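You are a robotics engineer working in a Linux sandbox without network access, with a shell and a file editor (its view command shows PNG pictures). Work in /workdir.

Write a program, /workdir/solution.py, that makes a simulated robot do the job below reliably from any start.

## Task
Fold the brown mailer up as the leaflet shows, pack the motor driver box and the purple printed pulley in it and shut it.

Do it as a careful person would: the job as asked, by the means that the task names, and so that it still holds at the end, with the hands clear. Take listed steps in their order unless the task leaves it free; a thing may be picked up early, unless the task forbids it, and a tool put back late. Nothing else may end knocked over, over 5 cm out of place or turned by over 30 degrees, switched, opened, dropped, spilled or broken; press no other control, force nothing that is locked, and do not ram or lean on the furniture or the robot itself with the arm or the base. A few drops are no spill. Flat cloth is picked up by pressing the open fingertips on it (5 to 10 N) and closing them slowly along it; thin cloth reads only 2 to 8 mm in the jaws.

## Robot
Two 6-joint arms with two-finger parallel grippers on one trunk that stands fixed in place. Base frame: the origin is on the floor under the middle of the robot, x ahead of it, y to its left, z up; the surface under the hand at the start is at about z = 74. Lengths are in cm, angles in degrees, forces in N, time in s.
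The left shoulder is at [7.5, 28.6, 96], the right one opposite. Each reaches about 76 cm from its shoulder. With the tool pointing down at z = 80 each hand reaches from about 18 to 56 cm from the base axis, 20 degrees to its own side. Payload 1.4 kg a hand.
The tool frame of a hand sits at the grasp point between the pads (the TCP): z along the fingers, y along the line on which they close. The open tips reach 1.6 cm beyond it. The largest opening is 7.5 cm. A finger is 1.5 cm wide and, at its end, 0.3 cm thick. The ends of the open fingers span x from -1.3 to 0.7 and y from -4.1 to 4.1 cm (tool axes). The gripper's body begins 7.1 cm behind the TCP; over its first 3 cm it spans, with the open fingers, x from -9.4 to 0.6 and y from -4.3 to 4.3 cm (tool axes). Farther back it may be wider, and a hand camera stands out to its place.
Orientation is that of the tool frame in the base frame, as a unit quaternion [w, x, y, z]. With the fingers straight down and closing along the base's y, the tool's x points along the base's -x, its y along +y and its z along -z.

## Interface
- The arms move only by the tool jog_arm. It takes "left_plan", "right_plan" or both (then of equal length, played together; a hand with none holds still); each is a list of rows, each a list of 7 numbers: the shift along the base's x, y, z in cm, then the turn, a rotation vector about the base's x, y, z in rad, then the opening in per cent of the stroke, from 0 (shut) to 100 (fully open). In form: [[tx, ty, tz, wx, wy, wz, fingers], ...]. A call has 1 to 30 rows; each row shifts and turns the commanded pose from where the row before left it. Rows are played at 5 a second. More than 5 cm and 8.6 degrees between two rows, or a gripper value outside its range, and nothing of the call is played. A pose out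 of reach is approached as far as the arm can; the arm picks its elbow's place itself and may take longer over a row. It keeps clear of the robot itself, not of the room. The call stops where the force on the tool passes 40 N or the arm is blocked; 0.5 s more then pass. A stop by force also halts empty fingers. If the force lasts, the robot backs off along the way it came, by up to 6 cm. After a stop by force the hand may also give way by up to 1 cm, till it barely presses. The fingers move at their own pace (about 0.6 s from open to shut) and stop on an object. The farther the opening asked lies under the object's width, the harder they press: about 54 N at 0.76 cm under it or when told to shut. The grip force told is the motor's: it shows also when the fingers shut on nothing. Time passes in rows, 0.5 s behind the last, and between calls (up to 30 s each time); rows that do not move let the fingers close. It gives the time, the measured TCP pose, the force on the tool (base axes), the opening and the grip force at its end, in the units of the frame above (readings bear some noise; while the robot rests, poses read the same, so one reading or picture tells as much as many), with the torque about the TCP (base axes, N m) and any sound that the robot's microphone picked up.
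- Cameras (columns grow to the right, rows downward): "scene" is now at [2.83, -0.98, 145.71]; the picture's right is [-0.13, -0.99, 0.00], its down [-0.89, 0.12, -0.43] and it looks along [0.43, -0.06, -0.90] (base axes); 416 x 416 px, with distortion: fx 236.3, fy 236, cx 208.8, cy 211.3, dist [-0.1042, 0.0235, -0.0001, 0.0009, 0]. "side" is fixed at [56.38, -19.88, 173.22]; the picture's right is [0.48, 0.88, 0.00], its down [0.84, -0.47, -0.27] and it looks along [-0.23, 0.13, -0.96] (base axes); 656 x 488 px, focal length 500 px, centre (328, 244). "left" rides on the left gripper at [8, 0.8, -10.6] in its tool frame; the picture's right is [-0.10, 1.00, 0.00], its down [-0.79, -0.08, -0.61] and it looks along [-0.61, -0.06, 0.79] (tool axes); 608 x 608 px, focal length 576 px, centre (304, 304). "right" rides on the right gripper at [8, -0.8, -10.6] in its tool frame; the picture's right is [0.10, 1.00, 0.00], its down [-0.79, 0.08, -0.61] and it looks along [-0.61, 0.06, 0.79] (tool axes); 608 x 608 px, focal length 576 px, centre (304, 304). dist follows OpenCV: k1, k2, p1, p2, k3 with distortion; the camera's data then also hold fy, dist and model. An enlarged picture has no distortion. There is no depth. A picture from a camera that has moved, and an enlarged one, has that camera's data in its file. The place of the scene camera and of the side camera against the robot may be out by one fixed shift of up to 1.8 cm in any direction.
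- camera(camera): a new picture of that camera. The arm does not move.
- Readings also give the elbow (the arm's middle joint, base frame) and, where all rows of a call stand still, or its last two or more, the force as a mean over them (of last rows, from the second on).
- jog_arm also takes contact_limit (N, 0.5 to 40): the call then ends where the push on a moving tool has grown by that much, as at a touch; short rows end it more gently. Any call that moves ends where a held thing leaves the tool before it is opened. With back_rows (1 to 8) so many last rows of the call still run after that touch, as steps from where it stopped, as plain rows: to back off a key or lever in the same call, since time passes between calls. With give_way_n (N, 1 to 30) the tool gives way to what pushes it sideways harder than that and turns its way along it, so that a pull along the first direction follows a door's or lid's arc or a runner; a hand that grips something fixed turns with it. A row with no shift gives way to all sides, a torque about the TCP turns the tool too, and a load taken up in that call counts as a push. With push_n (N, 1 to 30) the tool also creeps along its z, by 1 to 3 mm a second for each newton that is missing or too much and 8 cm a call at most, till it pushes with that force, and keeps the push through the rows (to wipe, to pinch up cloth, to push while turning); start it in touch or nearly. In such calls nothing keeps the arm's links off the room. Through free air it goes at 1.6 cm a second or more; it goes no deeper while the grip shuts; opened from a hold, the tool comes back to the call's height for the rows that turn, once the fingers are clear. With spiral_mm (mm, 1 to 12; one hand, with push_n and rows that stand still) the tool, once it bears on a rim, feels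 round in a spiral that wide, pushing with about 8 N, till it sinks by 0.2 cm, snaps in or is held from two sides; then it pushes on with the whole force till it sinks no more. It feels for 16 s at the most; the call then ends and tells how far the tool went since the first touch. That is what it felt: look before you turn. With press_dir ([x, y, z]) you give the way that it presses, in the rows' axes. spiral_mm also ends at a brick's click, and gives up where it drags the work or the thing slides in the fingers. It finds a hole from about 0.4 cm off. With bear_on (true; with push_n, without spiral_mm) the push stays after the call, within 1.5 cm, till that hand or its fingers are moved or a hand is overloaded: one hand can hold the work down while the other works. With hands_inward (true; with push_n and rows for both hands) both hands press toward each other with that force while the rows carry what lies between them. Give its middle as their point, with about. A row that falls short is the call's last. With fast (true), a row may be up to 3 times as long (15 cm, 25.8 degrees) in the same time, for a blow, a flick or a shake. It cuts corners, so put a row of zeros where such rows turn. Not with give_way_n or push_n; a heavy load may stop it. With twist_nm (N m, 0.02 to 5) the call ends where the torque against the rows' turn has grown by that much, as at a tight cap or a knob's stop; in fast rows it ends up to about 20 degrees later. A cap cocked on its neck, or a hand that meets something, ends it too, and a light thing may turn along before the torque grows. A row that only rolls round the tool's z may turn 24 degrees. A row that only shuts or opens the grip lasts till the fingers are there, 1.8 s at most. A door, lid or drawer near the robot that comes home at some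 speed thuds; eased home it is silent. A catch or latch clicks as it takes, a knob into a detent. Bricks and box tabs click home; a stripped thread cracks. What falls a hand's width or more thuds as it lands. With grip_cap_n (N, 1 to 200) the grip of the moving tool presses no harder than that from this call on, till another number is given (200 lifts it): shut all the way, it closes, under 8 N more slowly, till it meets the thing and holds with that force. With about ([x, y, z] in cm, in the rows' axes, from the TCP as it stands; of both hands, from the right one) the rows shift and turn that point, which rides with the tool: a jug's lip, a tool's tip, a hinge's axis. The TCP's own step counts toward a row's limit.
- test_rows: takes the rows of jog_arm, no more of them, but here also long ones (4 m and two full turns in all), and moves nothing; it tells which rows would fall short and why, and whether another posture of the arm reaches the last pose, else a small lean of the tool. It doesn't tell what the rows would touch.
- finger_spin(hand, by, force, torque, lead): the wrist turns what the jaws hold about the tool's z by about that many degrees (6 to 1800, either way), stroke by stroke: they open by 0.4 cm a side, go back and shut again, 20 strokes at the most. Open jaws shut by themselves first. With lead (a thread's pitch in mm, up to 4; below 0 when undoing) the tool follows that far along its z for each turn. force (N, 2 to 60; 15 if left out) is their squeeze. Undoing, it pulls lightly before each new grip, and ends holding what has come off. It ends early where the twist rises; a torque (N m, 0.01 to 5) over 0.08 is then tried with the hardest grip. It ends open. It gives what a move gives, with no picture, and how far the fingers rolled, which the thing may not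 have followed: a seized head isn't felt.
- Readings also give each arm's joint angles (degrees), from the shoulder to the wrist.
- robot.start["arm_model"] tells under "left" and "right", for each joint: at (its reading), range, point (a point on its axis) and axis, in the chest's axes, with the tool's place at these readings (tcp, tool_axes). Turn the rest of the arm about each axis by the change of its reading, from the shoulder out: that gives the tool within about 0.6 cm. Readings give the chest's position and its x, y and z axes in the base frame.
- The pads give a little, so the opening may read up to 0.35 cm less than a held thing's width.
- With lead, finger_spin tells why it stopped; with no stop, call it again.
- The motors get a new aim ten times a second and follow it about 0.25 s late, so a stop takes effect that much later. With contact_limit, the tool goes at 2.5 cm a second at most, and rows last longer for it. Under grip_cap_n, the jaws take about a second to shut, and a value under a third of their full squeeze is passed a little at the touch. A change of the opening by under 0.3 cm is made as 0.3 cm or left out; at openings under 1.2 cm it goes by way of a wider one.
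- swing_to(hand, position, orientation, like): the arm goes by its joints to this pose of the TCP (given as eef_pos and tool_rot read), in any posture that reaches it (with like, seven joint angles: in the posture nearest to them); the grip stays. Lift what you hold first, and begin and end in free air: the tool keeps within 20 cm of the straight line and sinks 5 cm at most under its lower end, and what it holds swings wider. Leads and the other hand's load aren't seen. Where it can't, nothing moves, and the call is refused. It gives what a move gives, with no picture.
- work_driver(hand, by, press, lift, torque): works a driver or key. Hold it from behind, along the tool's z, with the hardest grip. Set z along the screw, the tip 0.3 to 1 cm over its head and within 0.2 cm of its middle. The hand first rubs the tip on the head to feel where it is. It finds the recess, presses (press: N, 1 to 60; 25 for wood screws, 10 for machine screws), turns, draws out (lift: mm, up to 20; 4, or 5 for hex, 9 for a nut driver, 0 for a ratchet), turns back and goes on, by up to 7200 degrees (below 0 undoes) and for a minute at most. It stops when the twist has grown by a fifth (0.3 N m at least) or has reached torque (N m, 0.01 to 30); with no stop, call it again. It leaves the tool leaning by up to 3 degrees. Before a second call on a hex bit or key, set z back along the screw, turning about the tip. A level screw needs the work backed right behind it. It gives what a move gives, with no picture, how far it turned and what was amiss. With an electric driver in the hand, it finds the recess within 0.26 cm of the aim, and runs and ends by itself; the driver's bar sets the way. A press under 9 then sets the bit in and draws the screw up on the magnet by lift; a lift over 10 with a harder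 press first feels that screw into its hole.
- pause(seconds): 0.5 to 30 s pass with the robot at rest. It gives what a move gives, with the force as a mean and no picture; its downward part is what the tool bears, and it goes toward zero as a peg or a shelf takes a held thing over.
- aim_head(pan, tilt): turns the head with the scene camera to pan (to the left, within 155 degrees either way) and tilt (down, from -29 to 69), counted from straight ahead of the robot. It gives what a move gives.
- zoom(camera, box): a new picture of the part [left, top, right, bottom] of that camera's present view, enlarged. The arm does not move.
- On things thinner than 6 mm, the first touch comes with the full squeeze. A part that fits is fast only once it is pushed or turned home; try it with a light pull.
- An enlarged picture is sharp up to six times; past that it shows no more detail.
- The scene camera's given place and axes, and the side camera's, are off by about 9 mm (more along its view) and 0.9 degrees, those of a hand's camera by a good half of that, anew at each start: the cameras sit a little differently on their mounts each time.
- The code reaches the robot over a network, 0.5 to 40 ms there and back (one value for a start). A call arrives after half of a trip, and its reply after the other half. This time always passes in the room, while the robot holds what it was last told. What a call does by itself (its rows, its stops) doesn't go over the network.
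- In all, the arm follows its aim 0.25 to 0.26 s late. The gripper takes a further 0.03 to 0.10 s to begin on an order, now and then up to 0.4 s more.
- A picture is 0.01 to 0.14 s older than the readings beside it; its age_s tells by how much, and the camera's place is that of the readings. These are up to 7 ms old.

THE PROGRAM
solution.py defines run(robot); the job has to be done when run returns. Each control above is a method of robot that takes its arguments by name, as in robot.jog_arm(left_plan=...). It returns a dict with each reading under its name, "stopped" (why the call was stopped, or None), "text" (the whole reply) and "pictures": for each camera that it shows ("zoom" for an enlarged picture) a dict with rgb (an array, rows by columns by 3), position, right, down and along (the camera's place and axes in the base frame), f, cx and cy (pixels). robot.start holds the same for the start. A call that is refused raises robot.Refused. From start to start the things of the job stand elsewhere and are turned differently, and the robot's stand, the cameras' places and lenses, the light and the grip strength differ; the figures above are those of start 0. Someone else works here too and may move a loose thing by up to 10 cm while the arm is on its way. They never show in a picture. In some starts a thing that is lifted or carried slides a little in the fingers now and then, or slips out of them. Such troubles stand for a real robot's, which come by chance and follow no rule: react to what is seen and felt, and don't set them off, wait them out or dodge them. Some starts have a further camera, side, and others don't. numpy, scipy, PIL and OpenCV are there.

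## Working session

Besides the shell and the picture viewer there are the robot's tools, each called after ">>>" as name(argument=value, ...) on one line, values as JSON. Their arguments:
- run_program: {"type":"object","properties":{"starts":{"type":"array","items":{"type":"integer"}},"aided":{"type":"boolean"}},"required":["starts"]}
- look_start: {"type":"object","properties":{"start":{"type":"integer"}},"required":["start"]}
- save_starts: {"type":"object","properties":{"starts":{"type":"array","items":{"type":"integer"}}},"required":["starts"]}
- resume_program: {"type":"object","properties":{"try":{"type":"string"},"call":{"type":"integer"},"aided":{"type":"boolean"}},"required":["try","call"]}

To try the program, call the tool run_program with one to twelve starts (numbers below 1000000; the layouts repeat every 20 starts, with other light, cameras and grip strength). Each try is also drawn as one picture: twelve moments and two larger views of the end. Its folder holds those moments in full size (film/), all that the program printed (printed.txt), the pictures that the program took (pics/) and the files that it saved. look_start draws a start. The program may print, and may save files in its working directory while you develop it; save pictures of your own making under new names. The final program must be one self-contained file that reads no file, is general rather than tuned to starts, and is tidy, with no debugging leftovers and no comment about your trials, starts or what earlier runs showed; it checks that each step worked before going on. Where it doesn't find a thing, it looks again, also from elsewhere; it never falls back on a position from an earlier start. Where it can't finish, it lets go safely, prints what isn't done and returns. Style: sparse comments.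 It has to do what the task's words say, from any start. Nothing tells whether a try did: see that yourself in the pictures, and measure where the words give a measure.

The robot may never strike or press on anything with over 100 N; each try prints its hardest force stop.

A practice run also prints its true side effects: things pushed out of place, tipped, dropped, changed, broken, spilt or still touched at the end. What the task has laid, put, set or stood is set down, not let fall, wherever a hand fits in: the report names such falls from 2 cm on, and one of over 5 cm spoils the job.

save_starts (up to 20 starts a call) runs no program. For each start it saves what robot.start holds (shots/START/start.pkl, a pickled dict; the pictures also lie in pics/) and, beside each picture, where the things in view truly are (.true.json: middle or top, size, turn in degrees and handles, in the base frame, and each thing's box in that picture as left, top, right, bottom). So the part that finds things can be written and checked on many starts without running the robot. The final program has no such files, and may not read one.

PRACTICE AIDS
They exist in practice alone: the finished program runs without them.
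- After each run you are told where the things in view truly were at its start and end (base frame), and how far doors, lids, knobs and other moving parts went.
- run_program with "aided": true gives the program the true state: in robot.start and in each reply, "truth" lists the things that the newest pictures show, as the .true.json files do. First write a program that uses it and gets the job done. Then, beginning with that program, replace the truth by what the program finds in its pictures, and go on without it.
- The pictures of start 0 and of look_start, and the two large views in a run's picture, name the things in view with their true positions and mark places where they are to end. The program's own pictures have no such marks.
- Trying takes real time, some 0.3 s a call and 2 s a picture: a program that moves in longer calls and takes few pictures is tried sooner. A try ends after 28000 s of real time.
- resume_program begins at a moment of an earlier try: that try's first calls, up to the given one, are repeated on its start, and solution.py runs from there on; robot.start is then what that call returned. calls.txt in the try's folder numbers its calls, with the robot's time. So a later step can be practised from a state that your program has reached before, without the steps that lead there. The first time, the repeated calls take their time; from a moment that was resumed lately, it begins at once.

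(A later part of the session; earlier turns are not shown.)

```bash
cd /workdir; cat src/sides.py src/pack.py src/lid.py
```

```text
from fold import *

BOX_X = 36.5


class Sides(Folding):
    def steady(self, roll=0.0, force=6):
        """Sets the box on the table, or lifts its far side, with the hand that holds it."""
        side, place = self.holder, self.stand
        pose = carried(self.grip, Pose(place.origin, place.R, 0.0))
        pivot, turn = place.point(0, side * SIDE_V), rot(place.R[:, 0], -side * roll)
        self.go(side, pushing(side, Pose(pivot + turn @ (pose.p - pivot), turn @ pose.R, 0.0), -force * Z), turn=4)

    def set_box(self):
        side = self.holder = -self.lead
        wall = Card(0, 0, 0, {"front": 89})
        pose = wall.pose("front", side, (-6.7, self.tip(side)[1], 0), rot(Y, -90) @ tool(-90, 0, 28))
        self.grip, self.stand = shifted(pose, -TABLE * Z), Place(BOX_X, self.lane, 0)
        self.steady(force=1)
        self.steady()
        self.card = Card(BOX_X, self.lane, 0, self.card.angles)
        self.look()

    def behind_ear(self, side, wall, angle, angles, shift=(0, 0, 0)):
        ear, u = (wall + " ear", side), WALL_U + 1.7
        frame = self.card.bent((ear, angle)).frame(ear)
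        at = self.card.place.local(frame.p + frame.R @ vec(-u if wall == "front" else u, side * (EAR_V + 3.8), -0.5))
        return self.at(side, at * vec(1, side, 1) + shift, angles)

    def sweep_ear(self, side, wall, angles, way):
        def pose(angle, shift=(0, 0, 0)):
            return self.behind_ear(side, wall, angle, angles, shift)

        self.travel(side, pose(way[0], (0, 6, 3)), 7)
        self.go(side, pose(way[0]), step=2.5)
        self.go(side, *map(pose, way[1:-1]), step=2)
        self.go(side, pose(way[-1]), step=1.0, rest=1)
        self.go(side, *(pose(angle) for angle in (120, 85) if angle < way[-1]), pose(70, (0, 3, 4)), step=2.5)

    def ears(self, side):
        self.sweep_ear(side, "back", (0, 58, 8), (-55, -10, 30, 65, 95))
        self.sweep_ear(side, "back", (-90, -28, 31), (25, 70, 105, 135, 170))
        self.sweep_ear(side, "front", (-90, 0, 35), (-25, 10, 45, 80, 110, 135, 166))
        self.go(side, self.at(side, (-1, 24, 9), (0, 45, 15)), step=4, turn=7.5)
        self.look()

    def nudge_back(self, side):
        def pose(u, v):
            return self.at(side, (u, v, 13), (0, 52, 2))

        self.go(side, pose(0, 20), pose(9.5, 19), pose(9.5, 6), step=3)
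        self.go(side, pose(4.6, 6), step=1, rest=1)
        self.go(side, pose(9.5, 6), pose(9.5, 19), pose(0, 22), step=3)
        self.look()

    def beside(self, side, v, z, tilt, pitch, gap=0.0, force=None):
        """Across a side wall; v and z place the inner finger's tip."""
        return self.at(side, (-0.5, v, z), (0, tilt, pitch), gap, (0, -gap / 2, 1.6), force)

    def raise_side(self, side):
        def behind(angle, tilt, pitch):
            return self.beside(side, SIDE_V + 10.8 * cos(angle) + 0.5 * sin(angle), 0.14 + 10.8 * sin(angle) - 0.5 * cos(angle), tilt, pitch)

        self.go(side, self.beside(side, 23.5, 2.5, 52, 5), step=3)
        self.steady(roll=12, force=0)
        self.go(side, self.beside(side, 23, 0.5, 52, 5), self.beside(side, 19.8, 0.5, 52, 5))
        self.steady()
        self.look()
        self.go(side, behind(20, 55, 5), behind(40, 50, 10))
        self.go(side, behind(52, 45, 16), behind(65, 38, 22))
        self.go(side, behind(78, 30, 26), behind(90, 20, 26), step=1.2)
        self.look()

    def roll_side(self, side):
        """The inner finger rolls the inner wall over and down while the outer finger backs the outer wall."""
        def over(angle, gap):
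            return self.beside(side, SIDE_V - 5 * sin(angle) + 0.2 * cos(angle), 6 + 5 * cos(angle) + 0.2 * sin(angle), 20, 26, gap)

        def down(angle, tilt):
            v, z = 8.67 - 4.3 * cos(angle) - 0.14 * sin(angle), 6 - 4.3 * sin(angle)
            return self.beside(side, v, z, tilt, 26, (9.5 - v) / cos(tilt) + (6 - z) * max(0, -sin(tilt)))

        def astride(z, tilt, gap):
            return self.beside(side, 9.47 - gap * cos(tilt) - (6 - z) * sin(tilt), z, tilt, 26, gap)

        self.go(side, over(10, 1), over(35, 5.8), over(60, 5.8), over(85, 5.8), step=0.8)
        self.go(side, down(10, 15), down(30, 5), down(50, -5), step=0.8)
        self.go(side, shifted(down(62, -12), -0.8 * Z), step=0.8, rest=1)
        z = self.tip(side)[2] - 0.2
        self.go(side, astride(z, -12, 3.0), step=0.8)
        self.go(side, astride(z + 0.3, -12, 1.25), step=1.0, rest=4)
        self.go(side, astride(z - 0.6, -5, 1.25), step=1.0, turn=0.8, rest=2)
        self.go(side, astride(z - 1.2, 3, 1.25), step=1.0, turn=0.8, rest=2)
        self.go(side, self.beside(side, 7, 1.8, 0, 26, 4), rest=1)
        self.go(side, self.beside(side, 7, 9, 0, 26, 4), step=3)
        self.look()

    def seat_side(self, side):
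        def pose(z, force=0):
            return self.at(side, (-0.8, 8.8, z), (-90, 0, 12), 3.0, force=(0, 0, -force))

        self.go(side, pose(9), step=3, turn=7.5)
        self.go(side, pose(6.3), step=1.5)
        for force in (10, 18):
            self.go(side, pose(6.1, force), step=1.0, rest=1)
        self.go(side, pose(6.3), pose(9))
        self.look()

    def change_hands(self):
        """The free hand takes the box by its finished side wall, and the other lets go of the front wall."""
        side, other = -self.holder, self.holder
        self.go(side, self.beside(side, 7, 9, 0, 26, 4), step=3, turn=7.5)
        self.go(side, self.beside(side, 7, 2.5, 0, 26, 4), step=2)
        self.go(side, self.beside(side, 9, 2.5, 0, 26), rest=5, grip_cap_n=30)
        self.holder, self.stand = side, self.card.place
        self.grip = relative(self.arms.aim[side], Pose(self.stand.origin, self.stand.R, 0.0))
        here = self.arms.read(other)
        self.go(other, here._replace(gap=0.0))
        self.go(other, here._replace(gap=2.5), rest=2)
        self.go(other, shifted(here._replace(gap=2.5), 9 * Z), step=3)
        self.steady()
        self.go(other, self.at(other, (-2, 22, 10), (-45, 20, 20)), step=4, turn=7.5)
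        self.look()
from sides import *

Kind = namedtuple("Kind", "name side length width height ahead")
DRIVER = Kind("motor driver box", LEFT, 8.0, 4.8, 1.8, 0.9)
PULLEY = Kind("purple printed pulley", RIGHT, 4.9, 4.9, 1.7, 0.0)
GRASP_Z, GRASP_PITCH = 0.55, 26


class Packing(Sides):
    def let_go_of_box(self):
        side = self.holder
        self.go(-side, self.at(-side, (-3, 22, 12), (0, 0, 20), OPEN), step=4, turn=7.5)
        self.steady(force=0)
        self.arms.grip(side, 3.5, grip_cap_n=200)
        self.go(side, shifted(self.arms.aim[side], 8 * Z), step=3)
        self.go(side, self.at(side, (-3, 22, 12), (0, 0, 20), OPEN), step=4)

    def grasp_for(self, kind, place):
        """The grasp across the thing that leaves the arm most room."""
        side, options = kind.side, []
        for turn in range(0, 360, 180 if kind is DRIVER else 15):
            pose = Place(*place.origin[:2], place.yaw + turn).pose(side, (-kind.ahead, 0, GRASP_Z), tool(0, 0, GRASP_PITCH), OPEN)
            room = min(joint_room(side, pose), joint_room(side, shifted(pose, 6 * Z)), 10 * stand_room(side, pose))
            options.append((min(room, 12) - 0.03 * abs(joints(side, pose)[0][5]), pose))
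        return max(options, key=lambda option: option[0])[1]

    def pick(self, kind):
        side = kind.side
        for _ in range(5):
            pose = self.grasp_for(kind, self.find(kind))
            self.travel(side, shifted(pose, 4 * Z), 8)
            again = self.grasp_for(kind, self.find(kind))
            if np.linalg.norm(again.p - pose.p) > 1.5:
                continue
            self.go(side, again, step=2)
            self.arms.grip(side, 0.0, rest=7, grip_cap_n=14)
            self.go(side, shifted(self.arms.aim[side], 2.5 * Z))
            if abs(self.arms.read(side).gap - kind.width) < 0.7:
                return
            self.arms.grip(side, OPEN, grip_cap_n=200)
        raise Failed(f"the {kind.name} could not be picked up")

    def put(self, kind):
        side, wide = kind.side, kind.width + 0.8

        def pose(u, v, z, gap=0.0):
            return self.at(side, (u, v, GRASP_Z + z), (0, 0, GRASP_PITCH), gap)

        self.go(side, pose(-1.5, 17, 2.5), step=3, turn=7.5)
        self.look()
        self.go(side, pose(-1.5, 16, 7.8), pose(-0.9, 3.5, 7.8), step=2.5)
        self.go(side, pose(-0.4, 3.5, 2), step=2)
        self.go(side, pose(0.1, 3.5, 0.1), step=0.6, rest=1)
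        self.go(side, pose(0.1, 3.5, 0.1, wide), rest=2, grip_cap_n=200)
        self.go(side, pose(-1, 3.5, 8, wide), pose(-3, 22, 11, wide), step=3)
        self.look()

    def pack(self, kind):
        self.pick(kind)
        self.put(kind)
from pack import *

UPRIGHT = rot(Y, 90)
CLOSING_X, LID = 34.5, TUCK_U - LID_U
TUCK_WAY = [(9, 42, 7), (16, 48, 7), (23, 53, 7), (30, 57, 7), (36, 62, 7), (40, 70, 7), (43, 80, 7), (45, 90, 6.5), (46, 99, 5.6), (47, 106, 4.7),
            (49, 109, 4.2), (53, 110, 4.2), (57, 110, 4.2), (61, 110, 4.2), (65, 110, 4.2)]


def tuck_point(lid, tuck, radius):
    """The u and z of a point on the tuck flap's outer face."""
    along_lid, along_tuck = (vec(-sin(angle), cos(angle)) for angle in (lid, lid + tuck))
    return vec(WALL_U, HEIGHT + THICK / 2) + LID * along_lid + radius * along_tuck + THICK / 2 * vec(along_tuck[1], -along_tuck[0])


class Closing(Packing):
    def hold_front(self, side):
        """Takes the box by its front wall and slides it to where both hands reach its lid."""
        def pose(z, gap=0.0, force=0):
            return self.at(side, (-WALL_U, 4.5, z), (-90, 0, 28), gap, force=(0, 0, -force))

        self.travel(side, pose(8, 3), 8)
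        self.go(side, pose(3.3, 3), step=2)
        self.go(side, pose(3.3), rest=5, grip_cap_n=40)
        self.card = Card(CLOSING_X, 0, 0, self.card.angles)
        self.go(side, pose(3.3), pose(3.3, force=3), step=1.0, turn=3)
        self.look()

    def leave_front(self, side):
        here = self.arms.read(side)
        self.go(side, here._replace(gap=0.0))
        self.go(side, here._replace(gap=2.5), rest=2, grip_cap_n=200)
        self.go(side, shifted(here._replace(gap=2.5), 8 * Z), self.at(side, (-3, 21, 12), (-90, 0, 35), 2.5), step=3)

    def crease_wing(self, side):
        wing = "wing", side

        def pose(angle, gap=0.0, out=0.0):
            return self.card.bent((wing, angle)).pose(wing, side, (15.8, 10.8 + out, 0), UPRIGHT @ tool(-90, 0, 45), gap)

        self.go(side, pose(0, 4, 6), step=3, turn=7.5)
        self.go(side, pose(0, 4), step=2)
        self.go(side, pose(0), rest=4)
        self.go(side, *map(pose, (25, 50, 75, 100)))
        self.go(side, pose(75), pose(52))
        self.go(side, pose(52, 3), rest=2)
        self.go(side, pose(52, 3, 5), step=2.5)
        self.look()

    def squeeze_wing(self, side, gap=1.3):
        """The near finger carries the wing round, and presses it toward the far finger behind the lid."""
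        def pose(angle, gap, out=0.0):
            at = (LID_U + 5.5, WING_V + (3.6 + out) * cos(angle) + 0.14 * sin(angle), (3.6 + out) * sin(angle) - 0.14 * cos(angle))
            return self.card.pose("lid", side, at, UPRIGHT @ tool(-90, 0, 62), gap, (-0.6, -gap / 2, 1.6))

        self.go(side, pose(15, 6, 4), step=3, turn=7.5)
        self.go(side, pose(30, 6), pose(60, 6), pose(90, 6), pose(115, 5, 0.4), pose(135, 3.6, 1))
        self.go(side, pose(150, 2.6, 1.3), pose(165, gap, 1.3), step=0.5, rest=3)
        self.go(side, pose(135, 4), pose(100, 6), pose(60, 6), pose(30, 6, 3), step=2)
        self.look()

    def on_tuck(self, side, lid, tuck, gap=0.0, out=0.0, push=0.0, pull=0.0):
        card = self.card.bent(("lid", lid), ("tuck", tuck))
        pose = card.pose("tuck", side, (TUCK_U + 1.8, 3.5 + out, 0), UPRIGHT @ tool(-90, 0, 28), gap)
        return pushing(side, pose, card.frame("lid").R @ vec(-push, 0, pull))

    def back_stop(self, side):
        """The flat of a finger behind the back wall keeps the box from sliding away."""
        def pose(u, v, z):
            return self.card.place.pose(side, (WALL_U + u, v, z), tool(-90, 0, 49) @ rot(X, 18), 3.6, (0, -2.1, 1.6))

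        self.travel(side, pose(1.5, 13, 4), 7)
        self.go(side, pose(1.5, -1, 3), step=2.5)
        self.go(side, pose(-0.5, -1, 3), step=0.7, rest=1)
        self.look()

    def crease_tuck(self, side):
        lid = self.card.angles["lid"]
        self.travel(side, self.on_tuck(side, lid, 0, 4, 11))
        self.go(side, self.on_tuck(side, lid, 0, 4), step=2)
        self.go(side, self.on_tuck(side, lid, 0), rest=4)
        self.go(side, *(self.on_tuck(side, 2, tuck, push=3, pull=-min(2, tuck / 10)) for tuck in (5, 25, 50, 78)))
        self.go(side, self.on_tuck(side, 2, 60, push=2, pull=-1), self.on_tuck(side, 2, 38))
        self.go(side, self.on_tuck(side, 2, 38, 6), rest=2)
        self.go(side, self.on_tuck(side, 2, 38, 6, 9), step=2.5)
        self.look()

    def astride_lid(self, side, near, gap, tilt, force=(0, 0)):
        """The near fingertip at this u and z, the far one over the lid."""
        return self.at(side, (near[0], 0, near[1]), (-90, tilt, 35), gap, (0.6, -gap / 2, 1.6), (force[0], 0, force[1]))

    def fold_tuck(self, side):
        """One fingertip folds the tuck flap, the other joins it on the lid, and both lead the flap into the box."""
        rest = vec(self.card.angles["lid"], self.card.angles["tuck"])
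        start = self.astride_lid(side, tuck_point(*rest, 4.4), 7, -16)
        self.travel(side, shifted(start, 2.5 * Z), 18)
        self.go(side, start)
        stop, beyond = self.tip(-side)[0], np.zeros(2)
        for lid, tuck, gap in TUCK_WAY:
            if tuck < min(rest[1] + 3, 100):
                continue
            lid = max(lid, rest[0] + 5)
            near = tuck_point(lid, tuck, np.interp(tuck, (50, 70), (4.3, 3.8)))
            levers = near - tuck_point(0, 0, -LID), near - tuck_point(lid, tuck, 0)
            moments = 17 * np.clip(((lid, tuck) - rest) / np.maximum(rest, 18), 0, 1)
            force = np.linalg.solve([(-z, u) for u, z in levers], moments)
            aim = near + vec(self.tip(-side)[0] - stop, 0) + beyond
            self.go(side, self.astride_lid(side, aim, gap, min(-16, 32 - lid), force), step=0.8)
            miss = near + vec(self.tip(-side)[0] - stop, 0) + 0.05 * force - self.tip(side, (0.6, -gap / 2, 1.6))[::2]
            beyond = np.clip(beyond + 0.5 * miss, -2, 2)
        self.card = self.card.changed(self.card.place.R[:, 0] * (self.tip(-side)[0] - stop))

    def press_home(self, side):
        """The far fingertip takes the lid over and shuts it while the near one lets the tuck flap go."""
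        def pose(u, z, gap, tilt, down, ahead=0.0):
            return self.at(side, (u, 0, z), (-90, tilt, 35), gap, (0.6, gap / 2, 1.6), (ahead, 0, -down))

        self.go(side, pose(-0.6, 8.5, 4.1, -33, 5, 2), pose(-0.6, 8.3, 4.1, -33, 6.5, 1.5), step=0.5, rest=1)
        self.go(side, pose(-0.6, 8.3, 5.3, -18, 6), pose(-0.7, 7.6, 7, -5, 5), step=0.8)
        self.go(side, pose(-1.2, 6.2, 7, -5, 5), pose(-1.2, 6.2, 7, -5, 9), step=0.8, rest=2)
        self.go(side, pose(-1.2, 6.4, 7, -5, 0), pose(-1.2, 12, 7, -5, 0))
        self.go(side, self.at(side, (-4, 20, 13), (-90, 0, 35), 7), step=4)
        self.look()

    def leave_back(self, side):
        here = self.arms.aim[side]
        away = self.card.place.R @ vec(2, 0, 0)
        self.go(side, shifted(here, away), shifted(here, away + self.card.place.R @ vec(0, 14 * side, 2)), step=3)
```

```bash
cd /workdir; cat src/view.py src/eyes.py; cat dev/harness.py dev/tools.py dev/exp.py
```

```text
from card import *


class View:
    """A picture without distortion, with the place of its camera."""

    def __init__(self, picture):
        self.f, self.centre = picture["f"], vec(picture["cx"], picture["cy"]) - 0.5
        self.eye = vec(*picture["position"])
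        u, _, vt = np.linalg.svd(np.array([picture["right"], picture["down"], picture["along"]], float))
        self.axes = u @ vt
        self.rgb = cv2.GaussianBlur(np.asarray(picture["rgb"], np.float32), (0, 0), 0.9)
        r, g, b = np.moveaxis(self.rgb, -1, 0)
        brown = np.clip(((r - b) / (r + 20) - 0.1) / 0.18, 0, 1)
        self.brown = brown * np.clip((0.1 - np.abs((g - b) / (r + 20) - 0.6 * (r - b) / (r + 20))) / 0.04, 0, 1)
        self.light = np.log(r + g + 30)

    def moved(self, shift, turn):
        other = copy.copy(self)
        other.eye, other.axes = self.eye + shift, self.axes @ Rotation.from_rotvec(turn).as_matrix().T
        return other

    def project(self, points):
        d = (np.atleast_2d(points) - self.eye) @ self.axes.T
        return self.centre + self.f * d[:, :2] / np.maximum(d[:, 2:], 0.1)

    def on_plane(self, pixels, z):
        pixels = np.atleast_2d(pixels)
        d = np.c_[(pixels - self.centre) / self.f, np.ones(len(pixels))] @ self.axes
        return self.eye + d * ((z - self.eye[2]) / d[:, 2:])

    def scale(self, points):
        """Pixels to the centimetre at these points."""
        return self.f / np.maximum((np.atleast_2d(points) - self.eye) @ self.axes[2], 1.0)

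    def holds(self, pixels, margin=2):
        return ((pixels > margin) & (pixels < vec(*self.rgb.shape[1::-1]) - 1 - margin)).all(-1)


def sample(image, pixels):
    pixels = pixels.astype(np.float32)
    return cv2.remap(image, pixels[..., 0], pixels[..., 1], cv2.INTER_LINEAR, borderMode=cv2.BORDER_REPLICATE)


class Edges:
    """The edges of the card that a view should show."""

    def __init__(self, view, card):
        normals = card.R[:, :, 2]
        face = np.sign(np.einsum("ij,ij->i", normals, view.eye - card.t))
        local = np.c_[RIM_AT, face[RIM_PANEL] * THICK / 2]
        P = card.points(RIM_PANEL, local)
        out = np.einsum("nij,nj->ni", card.R[RIM_PANEL][:, :, :2], RIM_OUT)
        along = np.cross(normals[RIM_PANEL], out)
        pixel = view.project(P)
        way = (view.project(P + 0.1 * along) - pixel)[:, ::-1] * (1, -1)
        way /= np.linalg.norm(way, axis=1, keepdims=True) + 1e-9
        spread = np.einsum("ni,ni->n", view.project(P + 0.1 * out) - pixel, way) / (0.1 * view.scale(P))
        way *= np.sign(spread)[:, None]
        bent = np.einsum("ni,ni->n", normals[RIM_PANEL], normals[RIM_BEYOND]) < cos(35)
        keep = np.flatnonzero(view.holds(pixel) & ((RIM_BEYOND < 0) | bent) & (np.abs(spread) > 0.08))
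        gap = 0.4 / np.linalg.norm(P[keep] - view.eye, axis=1)
        front = card.hits(view.eye, P[keep] - 0.15 * out[keep])
        front[np.arange(len(keep)), RIM_PANEL[keep]] = np.inf
        keep = keep[front.min(1) > 1 - gap]
        beside = P[keep] + 0.1 * (way[keep] @ view.axes[:2])
        behind = card.hits(view.eye, beside)
        behind[np.arange(len(keep)), RIM_PANEL[keep]] = np.inf
        self.free = np.isinf(behind.min(1))
        self.panel, self.local, self.pixel, self.way = RIM_PANEL[keep], local[keep], pixel[keep], way[keep]
        self.scale, self.view = view.scale(P[keep]), view

    def strengths(self, offsets):
        """How much the picture looks like each edge at these offsets (cm) across it."""
        at = self.pixel[:, None] + self.way[:, None] * (self.scale[:, None] * offsets)[..., None]
        step = 1.6 * self.way[:, None]
        inner, outer = sample(self.view.brown, at - step), sample(self.view.brown, at + step)
        shade = sample(self.view.light, at - step) - sample(self.view.light, at + step)
        outline = np.maximum(inner - outer, inner * np.clip(shade, 0, 0.6) / 0.6)
        overlap = inner * np.clip(np.abs(shade), 0, 0.25) / 0.25
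        return np.where(self.free[:, None], outline, 0.7 * overlap) * self.view.holds(at)

    def find(self, reach):
        """Moves each edge to where the picture shows it, within reach (cm); gives how clearly it shows."""
        offsets = np.linspace(-reach, reach, 2 * int(min(reach * self.scale.max(), 40)) + 3)
        strength = self.strengths(offsets)
        rating = cv2.GaussianBlur((strength * np.exp(-0.5 * (offsets / reach) ** 2)).astype(np.float32), (5, 1), 1.0)
        best = rating.argmax(1)
        self.found = self.pixel + self.way * (self.scale * offsets[best])[:, None]
        self.weight = np.clip((strength[np.arange(len(best)), best] - 0.15) / 0.35, 0, 1)
        return self.weight

    def misfit(self, view, card):
        d = view.project(card.points(self.panel, self.local)) - self.found
        return self.weight * np.einsum("ni,ni->n", d, self.way) / self.scale


def fit(model, start, spread, reaches):
    """Fits the numbers that `model` turns into (view, card) pairs; `spread` tells how far each may be off."""
    x, spread = np.zeros(len(start)), vec(*spread)
    for reach in reaches:
        edges = [Edges(view, card) for view, card in model(start + x * spread)]
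        for e in edges:
            e.find(reach)

        def residuals(x):
            pairs = model(start + x * spread)
            return np.concatenate([e.misfit(*pair) for e, pair in zip(edges, pairs)] + [0.12 * reach * x])

        x = least_squares(residuals, x, loss="cauchy", f_scale=0.25 * reach, max_nfev=6).x
    shown = np.concatenate([Edges(view, card).find(0.15) for view, card in model(start + x * spread)])
    return start + x * spread, shown.mean()
from view import *


def fingertips(light):
    """Where the two open fingertips lie in a hand camera's picture."""
    window = cv2.normalize(light[150:450], None, 0, 255, cv2.NORM_MINMAX).astype(np.uint8)
    dark = cv2.threshold(window, 0, 1, cv2.THRESH_BINARY_INV + cv2.THRESH_OTSU)[1]
    parts = cv2.connectedComponents(cv2.morphologyEx(dark, cv2.MORPH_OPEN, np.ones((3, 3), np.uint8)))[1]
    tips = []
    for column in (90, 517):
        rows, columns = np.nonzero(parts == parts[-1, column])
        top = rows < rows.min() + 10
        tips.append((columns[top].mean(), rows[top].mean() + 150))
    return np.array(tips)


def camera_mount(side, view, reading, light):
    """The hand camera's place and axes in the tool frame, the place corrected by where it sees the fingertips."""
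    eye, axes = reading.R.T @ (view.eye - reading.p), view.axes @ reading.R
    rays = np.c_[(fingertips(light) - view.centre) / view.f, [1, 1]] @ axes
    apart = vec(0, OPEN + 0.38, 0)
    depths = np.linalg.lstsq(np.c_[-rays[0], rays[1]], apart, rcond=None)[0]
    seen = vec(0.53, 0, 1.5) - depths @ rays / 2
    sound = np.linalg.norm(seen - eye) < 2.0 and np.linalg.norm(np.c_[-rays[0], rays[1]] @ depths - apart) < 0.4
    return (seen if sound else eye), axes


def aligned(view, card):
    """A hand camera's view, moved so that it agrees with the flat blank; and how well it does."""
    cell = 8
    n, margin = view.rgb.shape[0] // cell, int(view.f * np.radians(9) / cell)
    grid = (np.mgrid[-margin:n + margin, -margin:n + margin][::-1].reshape(2, -1).T + 0.5) * cell - 0.5
    shape = np.isfinite(card.hits(view.eye, view.on_plane(grid, TABLE + THICK)).min(1)).reshape(n + 2 * margin, -1)
    brown, light = (cv2.resize(image, (n, n), interpolation=cv2.INTER_AREA) for image in (view.brown, view.light))
    evidence = (brown - 0.5) * (light > np.percentile(light, 80) - 0.6)
    score = cv2.matchTemplate(shape.astype(np.float32), evidence.astype(np.float32), cv2.TM_CCORR)
    down, right = (np.array(np.unravel_index(score.argmax(), score.shape)) - margin) * cell / view.f
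    start = np.r_[0, 0, 0, view.axes[1] * right - view.axes[0] * down]
    x, quality = fit(lambda x: [(view.moved(x[:3], x[3:]), card)], start, [1] * 3 + [0.06] * 3, (1.5, 1.2, 0.8, 0.5, 0.3, 0.2))
    return view.moved(x[:3], x[3:]), quality


class Sighting:
    """A hand's true pose as its camera tells it, with a weight for each direction."""

    def __init__(self, side, reading, view, card, mount):
        self.side, self.reading = side, reading
        self.q = joints(side, reading)[0]
        self.torques = weight_torques(self.q)
        self.R = view.axes.T @ mount[1]
        self.p = view.eye - self.R @ mount[0]
        edges = Edges(view, card)
        edges.find(0.2)

        def misfit(x):
            return edges.misfit(view.moved(x[:3] + np.cross(x[3:], view.eye - self.p), x[3:]), card)

        J = np.array([(misfit(1e-3 * d) - misfit(np.zeros(6))) / 1e-3 for d in np.eye(6)]).T / 0.25
        spread = np.linalg.inv(J.T @ J + 1e-3 * np.eye(6)) + np.diag([0.1] * 3 + [0.004] * 3) ** 2
        self.weight = np.linalg.cholesky(np.linalg.inv(spread)).T

    def misfit(self, error, mount_turn):
        pose = error.true(self.reading, self.q, self.torques)
        return np.r_[self.p - pose.p, turn_between(pose.R @ cv2.Rodrigues(mount_turn)[0], self.R)]


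def fit_arms(sightings):
    """Each arm's error and its camera's turn on the mount, and how far each sighting stays off them."""
    sag = vec(0.1, 0.1, 0.1, 0.65, 0.65, 0.65)
    spread = np.r_[[3] * 6, 0.5 * sag, [0.01] * 3]

    def model(x):
        parts = dict(zip(NAME, x[4:].reshape(2, -1) * spread))
        return {side: (ArmError(side, c[:6], sag + c[6:12], x[:4] * vec(2, 2, 0.5, 1.5)), c[12:]) for side, c in parts.items()}

    def residuals(x):
        arms = model(x)
        return np.concatenate([s.weight @ s.misfit(*arms[s.side]) for s in sightings] + [x])

    arms = model(least_squares(residuals, np.zeros(4 + 2 * len(spread)), loss="soft_l1", f_scale=2.0, max_nfev=12).x)
    return arms, vec(*(np.linalg.norm(s.misfit(*arms[s.side])[:3]) for s in sightings))


class Eyes:
    def __init__(self, robot, arms):
        self.robot, self.arms = robot, arms
        self.head, self.head_error, self.mounts = None, np.zeros(6), {}

    def turn_head(self, pan, tilt):
        self.arms.now = self.robot.aim_head(pan=pan, tilt=tilt)
        self.head, self.head_error = self.robot.camera(camera="scene")["pictures"]["scene"], np.zeros(6)

    def scene(self, point, half):
        """An enlarged picture from the head that reaches `half` centimetres round the point."""
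        head = self.head
        shift, turn = self.head_error[:3], cv2.Rodrigues(self.head_error[3:])[0]
        d = np.array([head["right"], head["down"], head["along"]]) @ turn.T @ (point - head["position"] - shift)
        lens = np.array([[head["f"], 0, head["cx"]], [0, head.get("fy", head["f"]), head["cy"]], [0, 0, 1]], float)
        pixel = cv2.projectPoints(d[None], np.zeros(3), np.zeros(3), lens, vec(*head.get("dist", [0] * 5)))[0].ravel()
        size = min(head["rgb"].shape[:2])
        radius = min(half * head["f"] / d[2], size / 2 - 1)
        x, y = np.clip(pixel, radius, size - radius)
        box = [int(round(b)) for b in (x - radius, y - radius, x + radius, y + radius)]
        return View(self.robot.zoom(camera="scene", box=box)["pictures"]["zoom"]).moved(shift, self.head_error[3:])

    def hand(self, side):
        view = View(self.robot.camera(camera=NAME[side])["pictures"][NAME[side]])
        if side in self.mounts:
            pose, (eye, axes) = self.arms.read(side), self.mounts[side]
            view.eye, view.axes = pose.p + pose.R @ eye, axes @ pose.R.T
        return view


def locate(view, card, reach, yaws):
    """Shifts and turns the card to where its outline holds the brown best; also gives how well (up to 1)."""
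    cell, half = 0.6, 62
    n = half + int(reach / cell)
    grid = np.mgrid[-n:n + 1, -n:n + 1].reshape(2, -1).T * cell + card.place.origin[:2]
    pixels = view.project(np.c_[grid, np.full(len(grid), TABLE)]).reshape(2 * n + 1, -1, 2)
    brown = (sample(view.brown, pixels) * view.holds(pixels)).astype(np.float32)
    best = (-np.inf,)
    for yaw in yaws:
        shape = np.zeros((2 * half + 1,) * 2, np.uint8)
        for outline in card.changed((0, 0, yaw)).outlines():
            cells = (view.on_plane(view.project(outline), TABLE) - card.place.origin)[:, 1::-1] / cell + half
            cv2.fillPoly(shape, [np.round(cells * 16).astype(np.int32)], 1, shift=4)
        border = cv2.dilate(shape, np.ones((7, 7))) - shape
        score = cv2.matchTemplate(brown, (shape / shape.sum() - 0.5 * border / border.sum()).astype(np.float32), cv2.TM_CCORR)
        i, j = np.unravel_index(score.argmax(), score.shape)
        best = max(best, (score[i, j], (i + half - n) * cell, (j + half - n) * cell, yaw))
    return card.changed(best[1:]), best[0]
import os, sys, glob, pickle, time, traceback
sys.path[:0]=['/workdir/src']
from core import *
np.set_printoptions(precision=2, suppress=True, linewidth=220)
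LOG=[None]
def log(*a):
    if LOG[0] is None: LOG[0]=open('log.txt','a')
    print(*a,file=LOG[0],flush=True)
import builtins; builtins.note=log
class Spy:
    """wraps the robot: counts calls, keeps truth, logs odd replies"""
    def __init__(s,robot): s.robot=robot; s.start=robot.start; s.Refused=robot.Refused; s.n=0; s.T={}; s.last=robot.start; s.pic0=robot.start.get('pictures'); s.note(robot.start)
    def note(s,r):
        for t in r.get('truth') or []: s.T[t['name'].replace('brown mailer ','')]=dict(t,t=s.n)
    def __getattr__(s,name):
        f=getattr(s.robot,name)
        def call(**kw):
            r=f(**kw); s.n+=1; s.note(r)
            if name=='camera' and kw['camera']=='scene': s.pic0={**s.pic0,'scene':r['pictures']['scene']}
            if name=='jog_arm':
                with open('jog.pkl','ab') as f_: pickle.dump((s.n,kw,{k:v for k,v in r.items() if k not in('pictures','truth')}),f_)
            if name not in('zoom','camera','test_rows'):
                s.last=r
                extra=[l for l in r['text'].split('\n') if l and not l.startswith(('clock','left_','right_','chest','head','left joints','right joints')) and 'stops so far' not in l]
                if extra or r['stopped']: log('   !!',s.n,str(extra or r['stopped'])[:130].replace('hand out of reach, approached as far as the arm can','OOR'))
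            return r
        return call
SPY=[None]
def short(n): return n.replace('left ','L').replace('right ','R').replace('wall','').replace('front ear','fe').replace('back ear','be').replace('lid wing','wing').replace('flap','').replace(' ','')
SEEN={}
def truth(tag='',more='',full=False):
    s=SPY[0]; t=s.T.get('brown mailer')
    if not t: log(s.n,tag,more); return
    c=t['centre']; m=f"M{c[0]},{c[1]},{t['yaw']+90:.0f}"+(f" z{c[2]-74.15:.1f} t{t['tilt']}" if t['tilt']>1 or c[2]>74.35 else '')
    now={short(n):(t['now'],'' if t['t']==s.n else '?') for n,t in sorted(s.T.items()) if 'now' in t}
    out=[f'{k}={a:.0f}{q}' for k,(a,q) in now.items() if (abs(a)>=1.5 if full else abs(a-SEEN.get(k,0))>=2)]
    SEEN.update({k:a for k,(a,q) in now.items() if full or abs(a-SEEN.get(k,0))>=2})
    log(f"{s.n} {tag}:",*([m] if full or m!=SEEN.get('M') else []),*out,more); SEEN['M']=m
def true_place():
    t=SPY[0].T['brown mailer']; return Place(t['centre'][0],t['centre'][1],t['yaw']+90)
def state(arms,side,box=None,ref=(0,0,1.6)):
    r=arms.read(side); p=r.p+r.R@vec(ref[0],ref[1]*side,ref[2]); R=box.R.T if box else np.eye(3)
    log(f"      {NAME[side][0]} tip{box.local(p) if box else p} e{R@arms.lag(side)} r{np.degrees(turn_between(arms.aim[side].R,r.R)).round(0)} F{(R@vec(*arms.now[NAME[side]+'_force'])).round(0)} w{r.gap} room{joint_room(side,r):.0f}")
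def project(pic,P):
    d=np.atleast_2d(P)-pic['position']
    z=d@pic['along']; x=d@pic['right']/z; y=d@pic['down']/z
    if pic.get('dist') is not None:
        k1,k2,p1,p2,k3=pic['dist']; r2=x*x+y*y; g=1+k1*r2+k2*r2**2+k3*r2**3
        x,y=x*g+2*p1*x*y+p2*(r2+2*x*x),y*g+p1*(r2+2*y*y)+2*p2*x*y
    return np.c_[pic['cx']+pic['f']*x,pic['cy']+pic.get('fy',pic['f'])*y]
def save(name,pic):
    os.makedirs('s',exist_ok=True); cv2.imwrite(f's/{SPY[0].n:03d}_{name}.png',np.ascontiguousarray(pic['rgb'][:,:,::-1]))
def snap(name,P,half=18,cams=('scene',)):
    s=SPY[0]
    for cam in cams:
        if cam not in('left','right') and cam not in s.pic0: continue
        if cam in('left','right'): save(name+cam[0],s.camera(camera=cam)['pictures'][cam]); continue
        pic=s.pic0[cam]; c=project(pic,P)[0]; r=half*pic['f']/((P-pic['position'])@pic['along'])
        H,W=pic['rgb'].shape[:2]
        save(name+cam[1],s.zoom(camera=cam,box=[int(b) for b in(max(0,c[0]-r),max(0,c[1]-r),min(W,c[0]+r),min(H,c[1]+r))])['pictures']['zoom'])
def key(r): return '_'.join(f'{x:.1f}' for x in [r['clock'],*r['left_eef_pos'],*r['right_eef_pos']])
def drive(robot,Job,stages,until=None):
    try: drive_(robot,Job,stages,until)
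    finally: pass
def drive_(robot,Job,stages,until=None):
    spy=SPY[0]=Spy(robot); done=[]
    job=Job(spy); pickle.dump({k:v for k,v in robot.start.items() if k not in('pictures','truth')},open('jog.pkl','wb'))
    if robot.start['clock']>1:
        f='/workdir/dev/ck/'+key(robot.start)+'.pkl'
        if not os.path.exists(f):
            r=robot.start; d=lambda g:np.abs(np.array(list(map(float,os.path.basename(g)[:-4].split('_'))))-np.array(list(map(float,key(r).split('_'))))).max()
            f=min(glob.glob('/workdir/dev/ck/*.pkl'),key=d); log('nearest checkpoint',d(f))
        D=pickle.load(open(f,'rb')); done=D['done']; spy.n=D['n']; spy.pic0=D['pic0']; spy.T={**D['T'],**spy.T}
        for t in spy.T.values():
            if t['t']==0: t['t']=spy.n
        vars(job.arms).update(D['aim'])
        for k,v in D['job'].items():
            if k=='eyes': vars(job.eyes).update(v)
            else: setattr(job,k,v)
        if not hasattr(job,'link'): job.link=(true_place(),job.card.place)
        log('resumed after',done[-1],spy.n)
    for st in stages:
        name=st if isinstance(st,str) else st[0]+str(st[1])
        if name in done: continue
        t0=time.time()
        try:
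            getattr(job,st)() if isinstance(st,str) else getattr(job,st[0])(*st[1:])
        except Exception:
            log('FAIL',*[f'{f.name}{f.lineno}' for f in traceback.extract_tb(sys.exc_info()[2])[1:] if f.name not in('both','go')],repr(sys.exc_info()[1])[:150]); truth('error'); return
        done=done+[name]
        if name=='calibrate': job.link=(true_place(),job.card.place)
        job.arms.now=spy.pause(seconds=0.5)
        truth('='+name,full=True)
        J={k:v for k,v in vars(job).items() if k not in('robot','arms','eyes')}
        if hasattr(job,'eyes'): J['eyes']={k:v for k,v in vars(job.eyes).items() if k not in('robot','arms')}
        pickle.dump(dict(done=done,n=spy.n,aim={k:v for k,v in vars(job.arms).items() if k not in('robot','now')},job=J,pic0=spy.pic0,T=spy.T),open('/workdir/dev/ck/'+key(spy.last)+'.pkl','wb'))
        log(f'CK {name} call {spy.n} clock {spy.last["clock"]:.0f} real {time.time()-t0:.0f}')
        if name==until: break
from harness import *
from job import *
import job, geo
def true_angles():
    out={}
    for n,t in SPY[0].T.items():
        if 'now' not in t: continue
        w=n.split(); side={'left':LEFT,'right':RIGHT}.get(w[0]); r=' '.join(w[1:] if side else w)
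        r={'front wall':'front','back wall':'back','tuck flap':'tuck','lid wing':'wing','outer wall':'outer','wall top':'top','inner wall':'inner'}.get(r,r)
        k=(r,side) if side else r
        if k in PANELS: out[k]=t['now']
    return out
def f1(v,n=1): return ','.join(f'{x:.{n}f}' for x in v)
class Dev:
    """mixin: logs each move, truth-based look"""
    loud=True
    def true_card(s):
        a,b=s.link; t=true_place(); o=b.point(*a.local(t.origin)); return Card(o[0],o[1],t.yaw-a.yaw+b.yaw,true_angles())
    def look(s,*a,**k):
        view=s.eyes.scene(s.card.place.point(3,0,3),26); c=s.true_card(); s.keep(view,sys._getframe(1).f_code.co_name); s.card=c
    def keep(s,view,tag):
        os.makedirs('v',exist_ok=True); pickle.dump((view.rgb.astype(np.uint8),view.f,view.centre,view.eye,view.axes,s.true_card(),{k:tuple(s.arms.read(k)) for k in NAME},s.card),open(f'v/{SPY[0].n:03d}_{tag}.pkl','wb'))
    def report(s,name,sides):
        a=s.arms; c=s.true_card(); R=s.card.place.R.T; out=[]
        for k in sides:
            r=a.read(k); p=r.p+r.R@(vec(0.6,-k*r.gap/2,1.6) if name[:4] in('fold','ente') else vec(*TIP)); F=R@vec(*a.now[NAME[k]+'_force'])
            if name[:4] in('fold','ente'): T=c.frame('tuck'); out.append('r%.1f,%.1f'%tuple((T.R.T@(p-T.p)-(TUCK_U,0,0))[::2]))
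            out.append(f"| {NAME[k][0]} {f1(c.place.local(p))} e{f1(R@a.lag(k))} r{f1(R@np.degrees(turn_between(a.aim[k].R,r.R)),0)} F{f1(F,0)} w{r.gap:.1f} {geo.contacts(k,r,c)}")
        truth(name,' '.join(out))
        with open('rec.pkl','ab') as f: pickle.dump((SPY[0].n,name,c,{k:tuple(a.read(k)) for k in NAME}),f)
    def both(s,goals,*a,**k):
        f=sys._getframe(1)
        if f.f_code.co_name=='go': f=f.f_back
        try: super().both(goals,*a,**k)
        finally:
            name=f.f_code.co_name
            if name in s.LOUD: s.report(f'{name[:6]}{f.f_lineno}',goals)
            if f'{name}{f.f_lineno}' in s.PICS or name in s.PICS: s.pic(name[:6])
    LOUD=(); PICS=()
    def pic(s,name,u=3,v=0,half=22,cams=('scene',)):
        t=true_place(); snap(name,t.point(u,v,3),half,cams)
from tools import *
import pack, lid
class Everything:
    def __contains__(s,n): return True
class Job(Dev,lid.Closing):
    LOUD=Everything(); PICS=()
    def lanes(s):
        T=SPY[0].T; s.lane=float(np.clip((T['motor driver box']['centre'][1]+T['purple printed pulley']['centre'][1])/2,-8,8))
    def ears1(s): s.ears(s.lead)
    def nudge1(s): s.nudge_back(s.lead)
    def raise1(s): s.raise_side(s.lead)
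    def roll1(s): s.roll_side(s.lead)
    def seat1(s): s.seat_side(s.lead)
    def ears2(s): s.ears(-s.lead)
    def raise2(s): s.raise_side(-s.lead)
    def roll2(s): s.roll_side(-s.lead)
    def seat2(s): s.seat_side(-s.lead); s.pic('end',0,0,16,('scene','side'))
    def find(s,kind):
        s.eyes.scene(vec(44,32*kind.side,TABLE),20); t=SPY[0].T[kind.name]; a,b=s.link; o=b.point(*a.local(vec(*t['centre'])))
        return Place(o[0],o[1],t['yaw']-a.yaw+b.yaw)
    def pack1(s): s.let_go_of_box(); s.pack(pack.DRIVER)
    def pack2(s): s.pack(pack.PULLEY); s.pic('end',0,0,16,('scene',))
    def wing1(s): s.hold_front(s.lead); s.crease_wing(-s.lead)
    def sq1(s): s.squeeze_wing(-s.lead,1.3)
    def wing2(s): s.leave_front(s.lead); s.look(); s.hold_front(-s.lead); s.crease_wing(s.lead)
    def sq2(s): s.squeeze_wing(s.lead,1.3)
    def stop(s): s.leave_front(-s.lead); s.look(); s.back_stop(s.lead)
    def tuck(s): s.crease_tuck(-s.lead)
    def entry(s): s.fold_tuck(-s.lead)
    def home(s): s.press_home(-s.lead); s.leave_back(s.lead); s.park(); s.look()
STAGES=['calibrate','lanes','square_up','take_wing','slide_to_work','crease_back','raise_front','set_box','ears1','nudge1','raise1','roll1','seat1','change_hands','ears2','raise2','roll2','seat2','pack1','pack2','wing1','sq1','wing2','sq2','stop','tuck','entry','home']
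```

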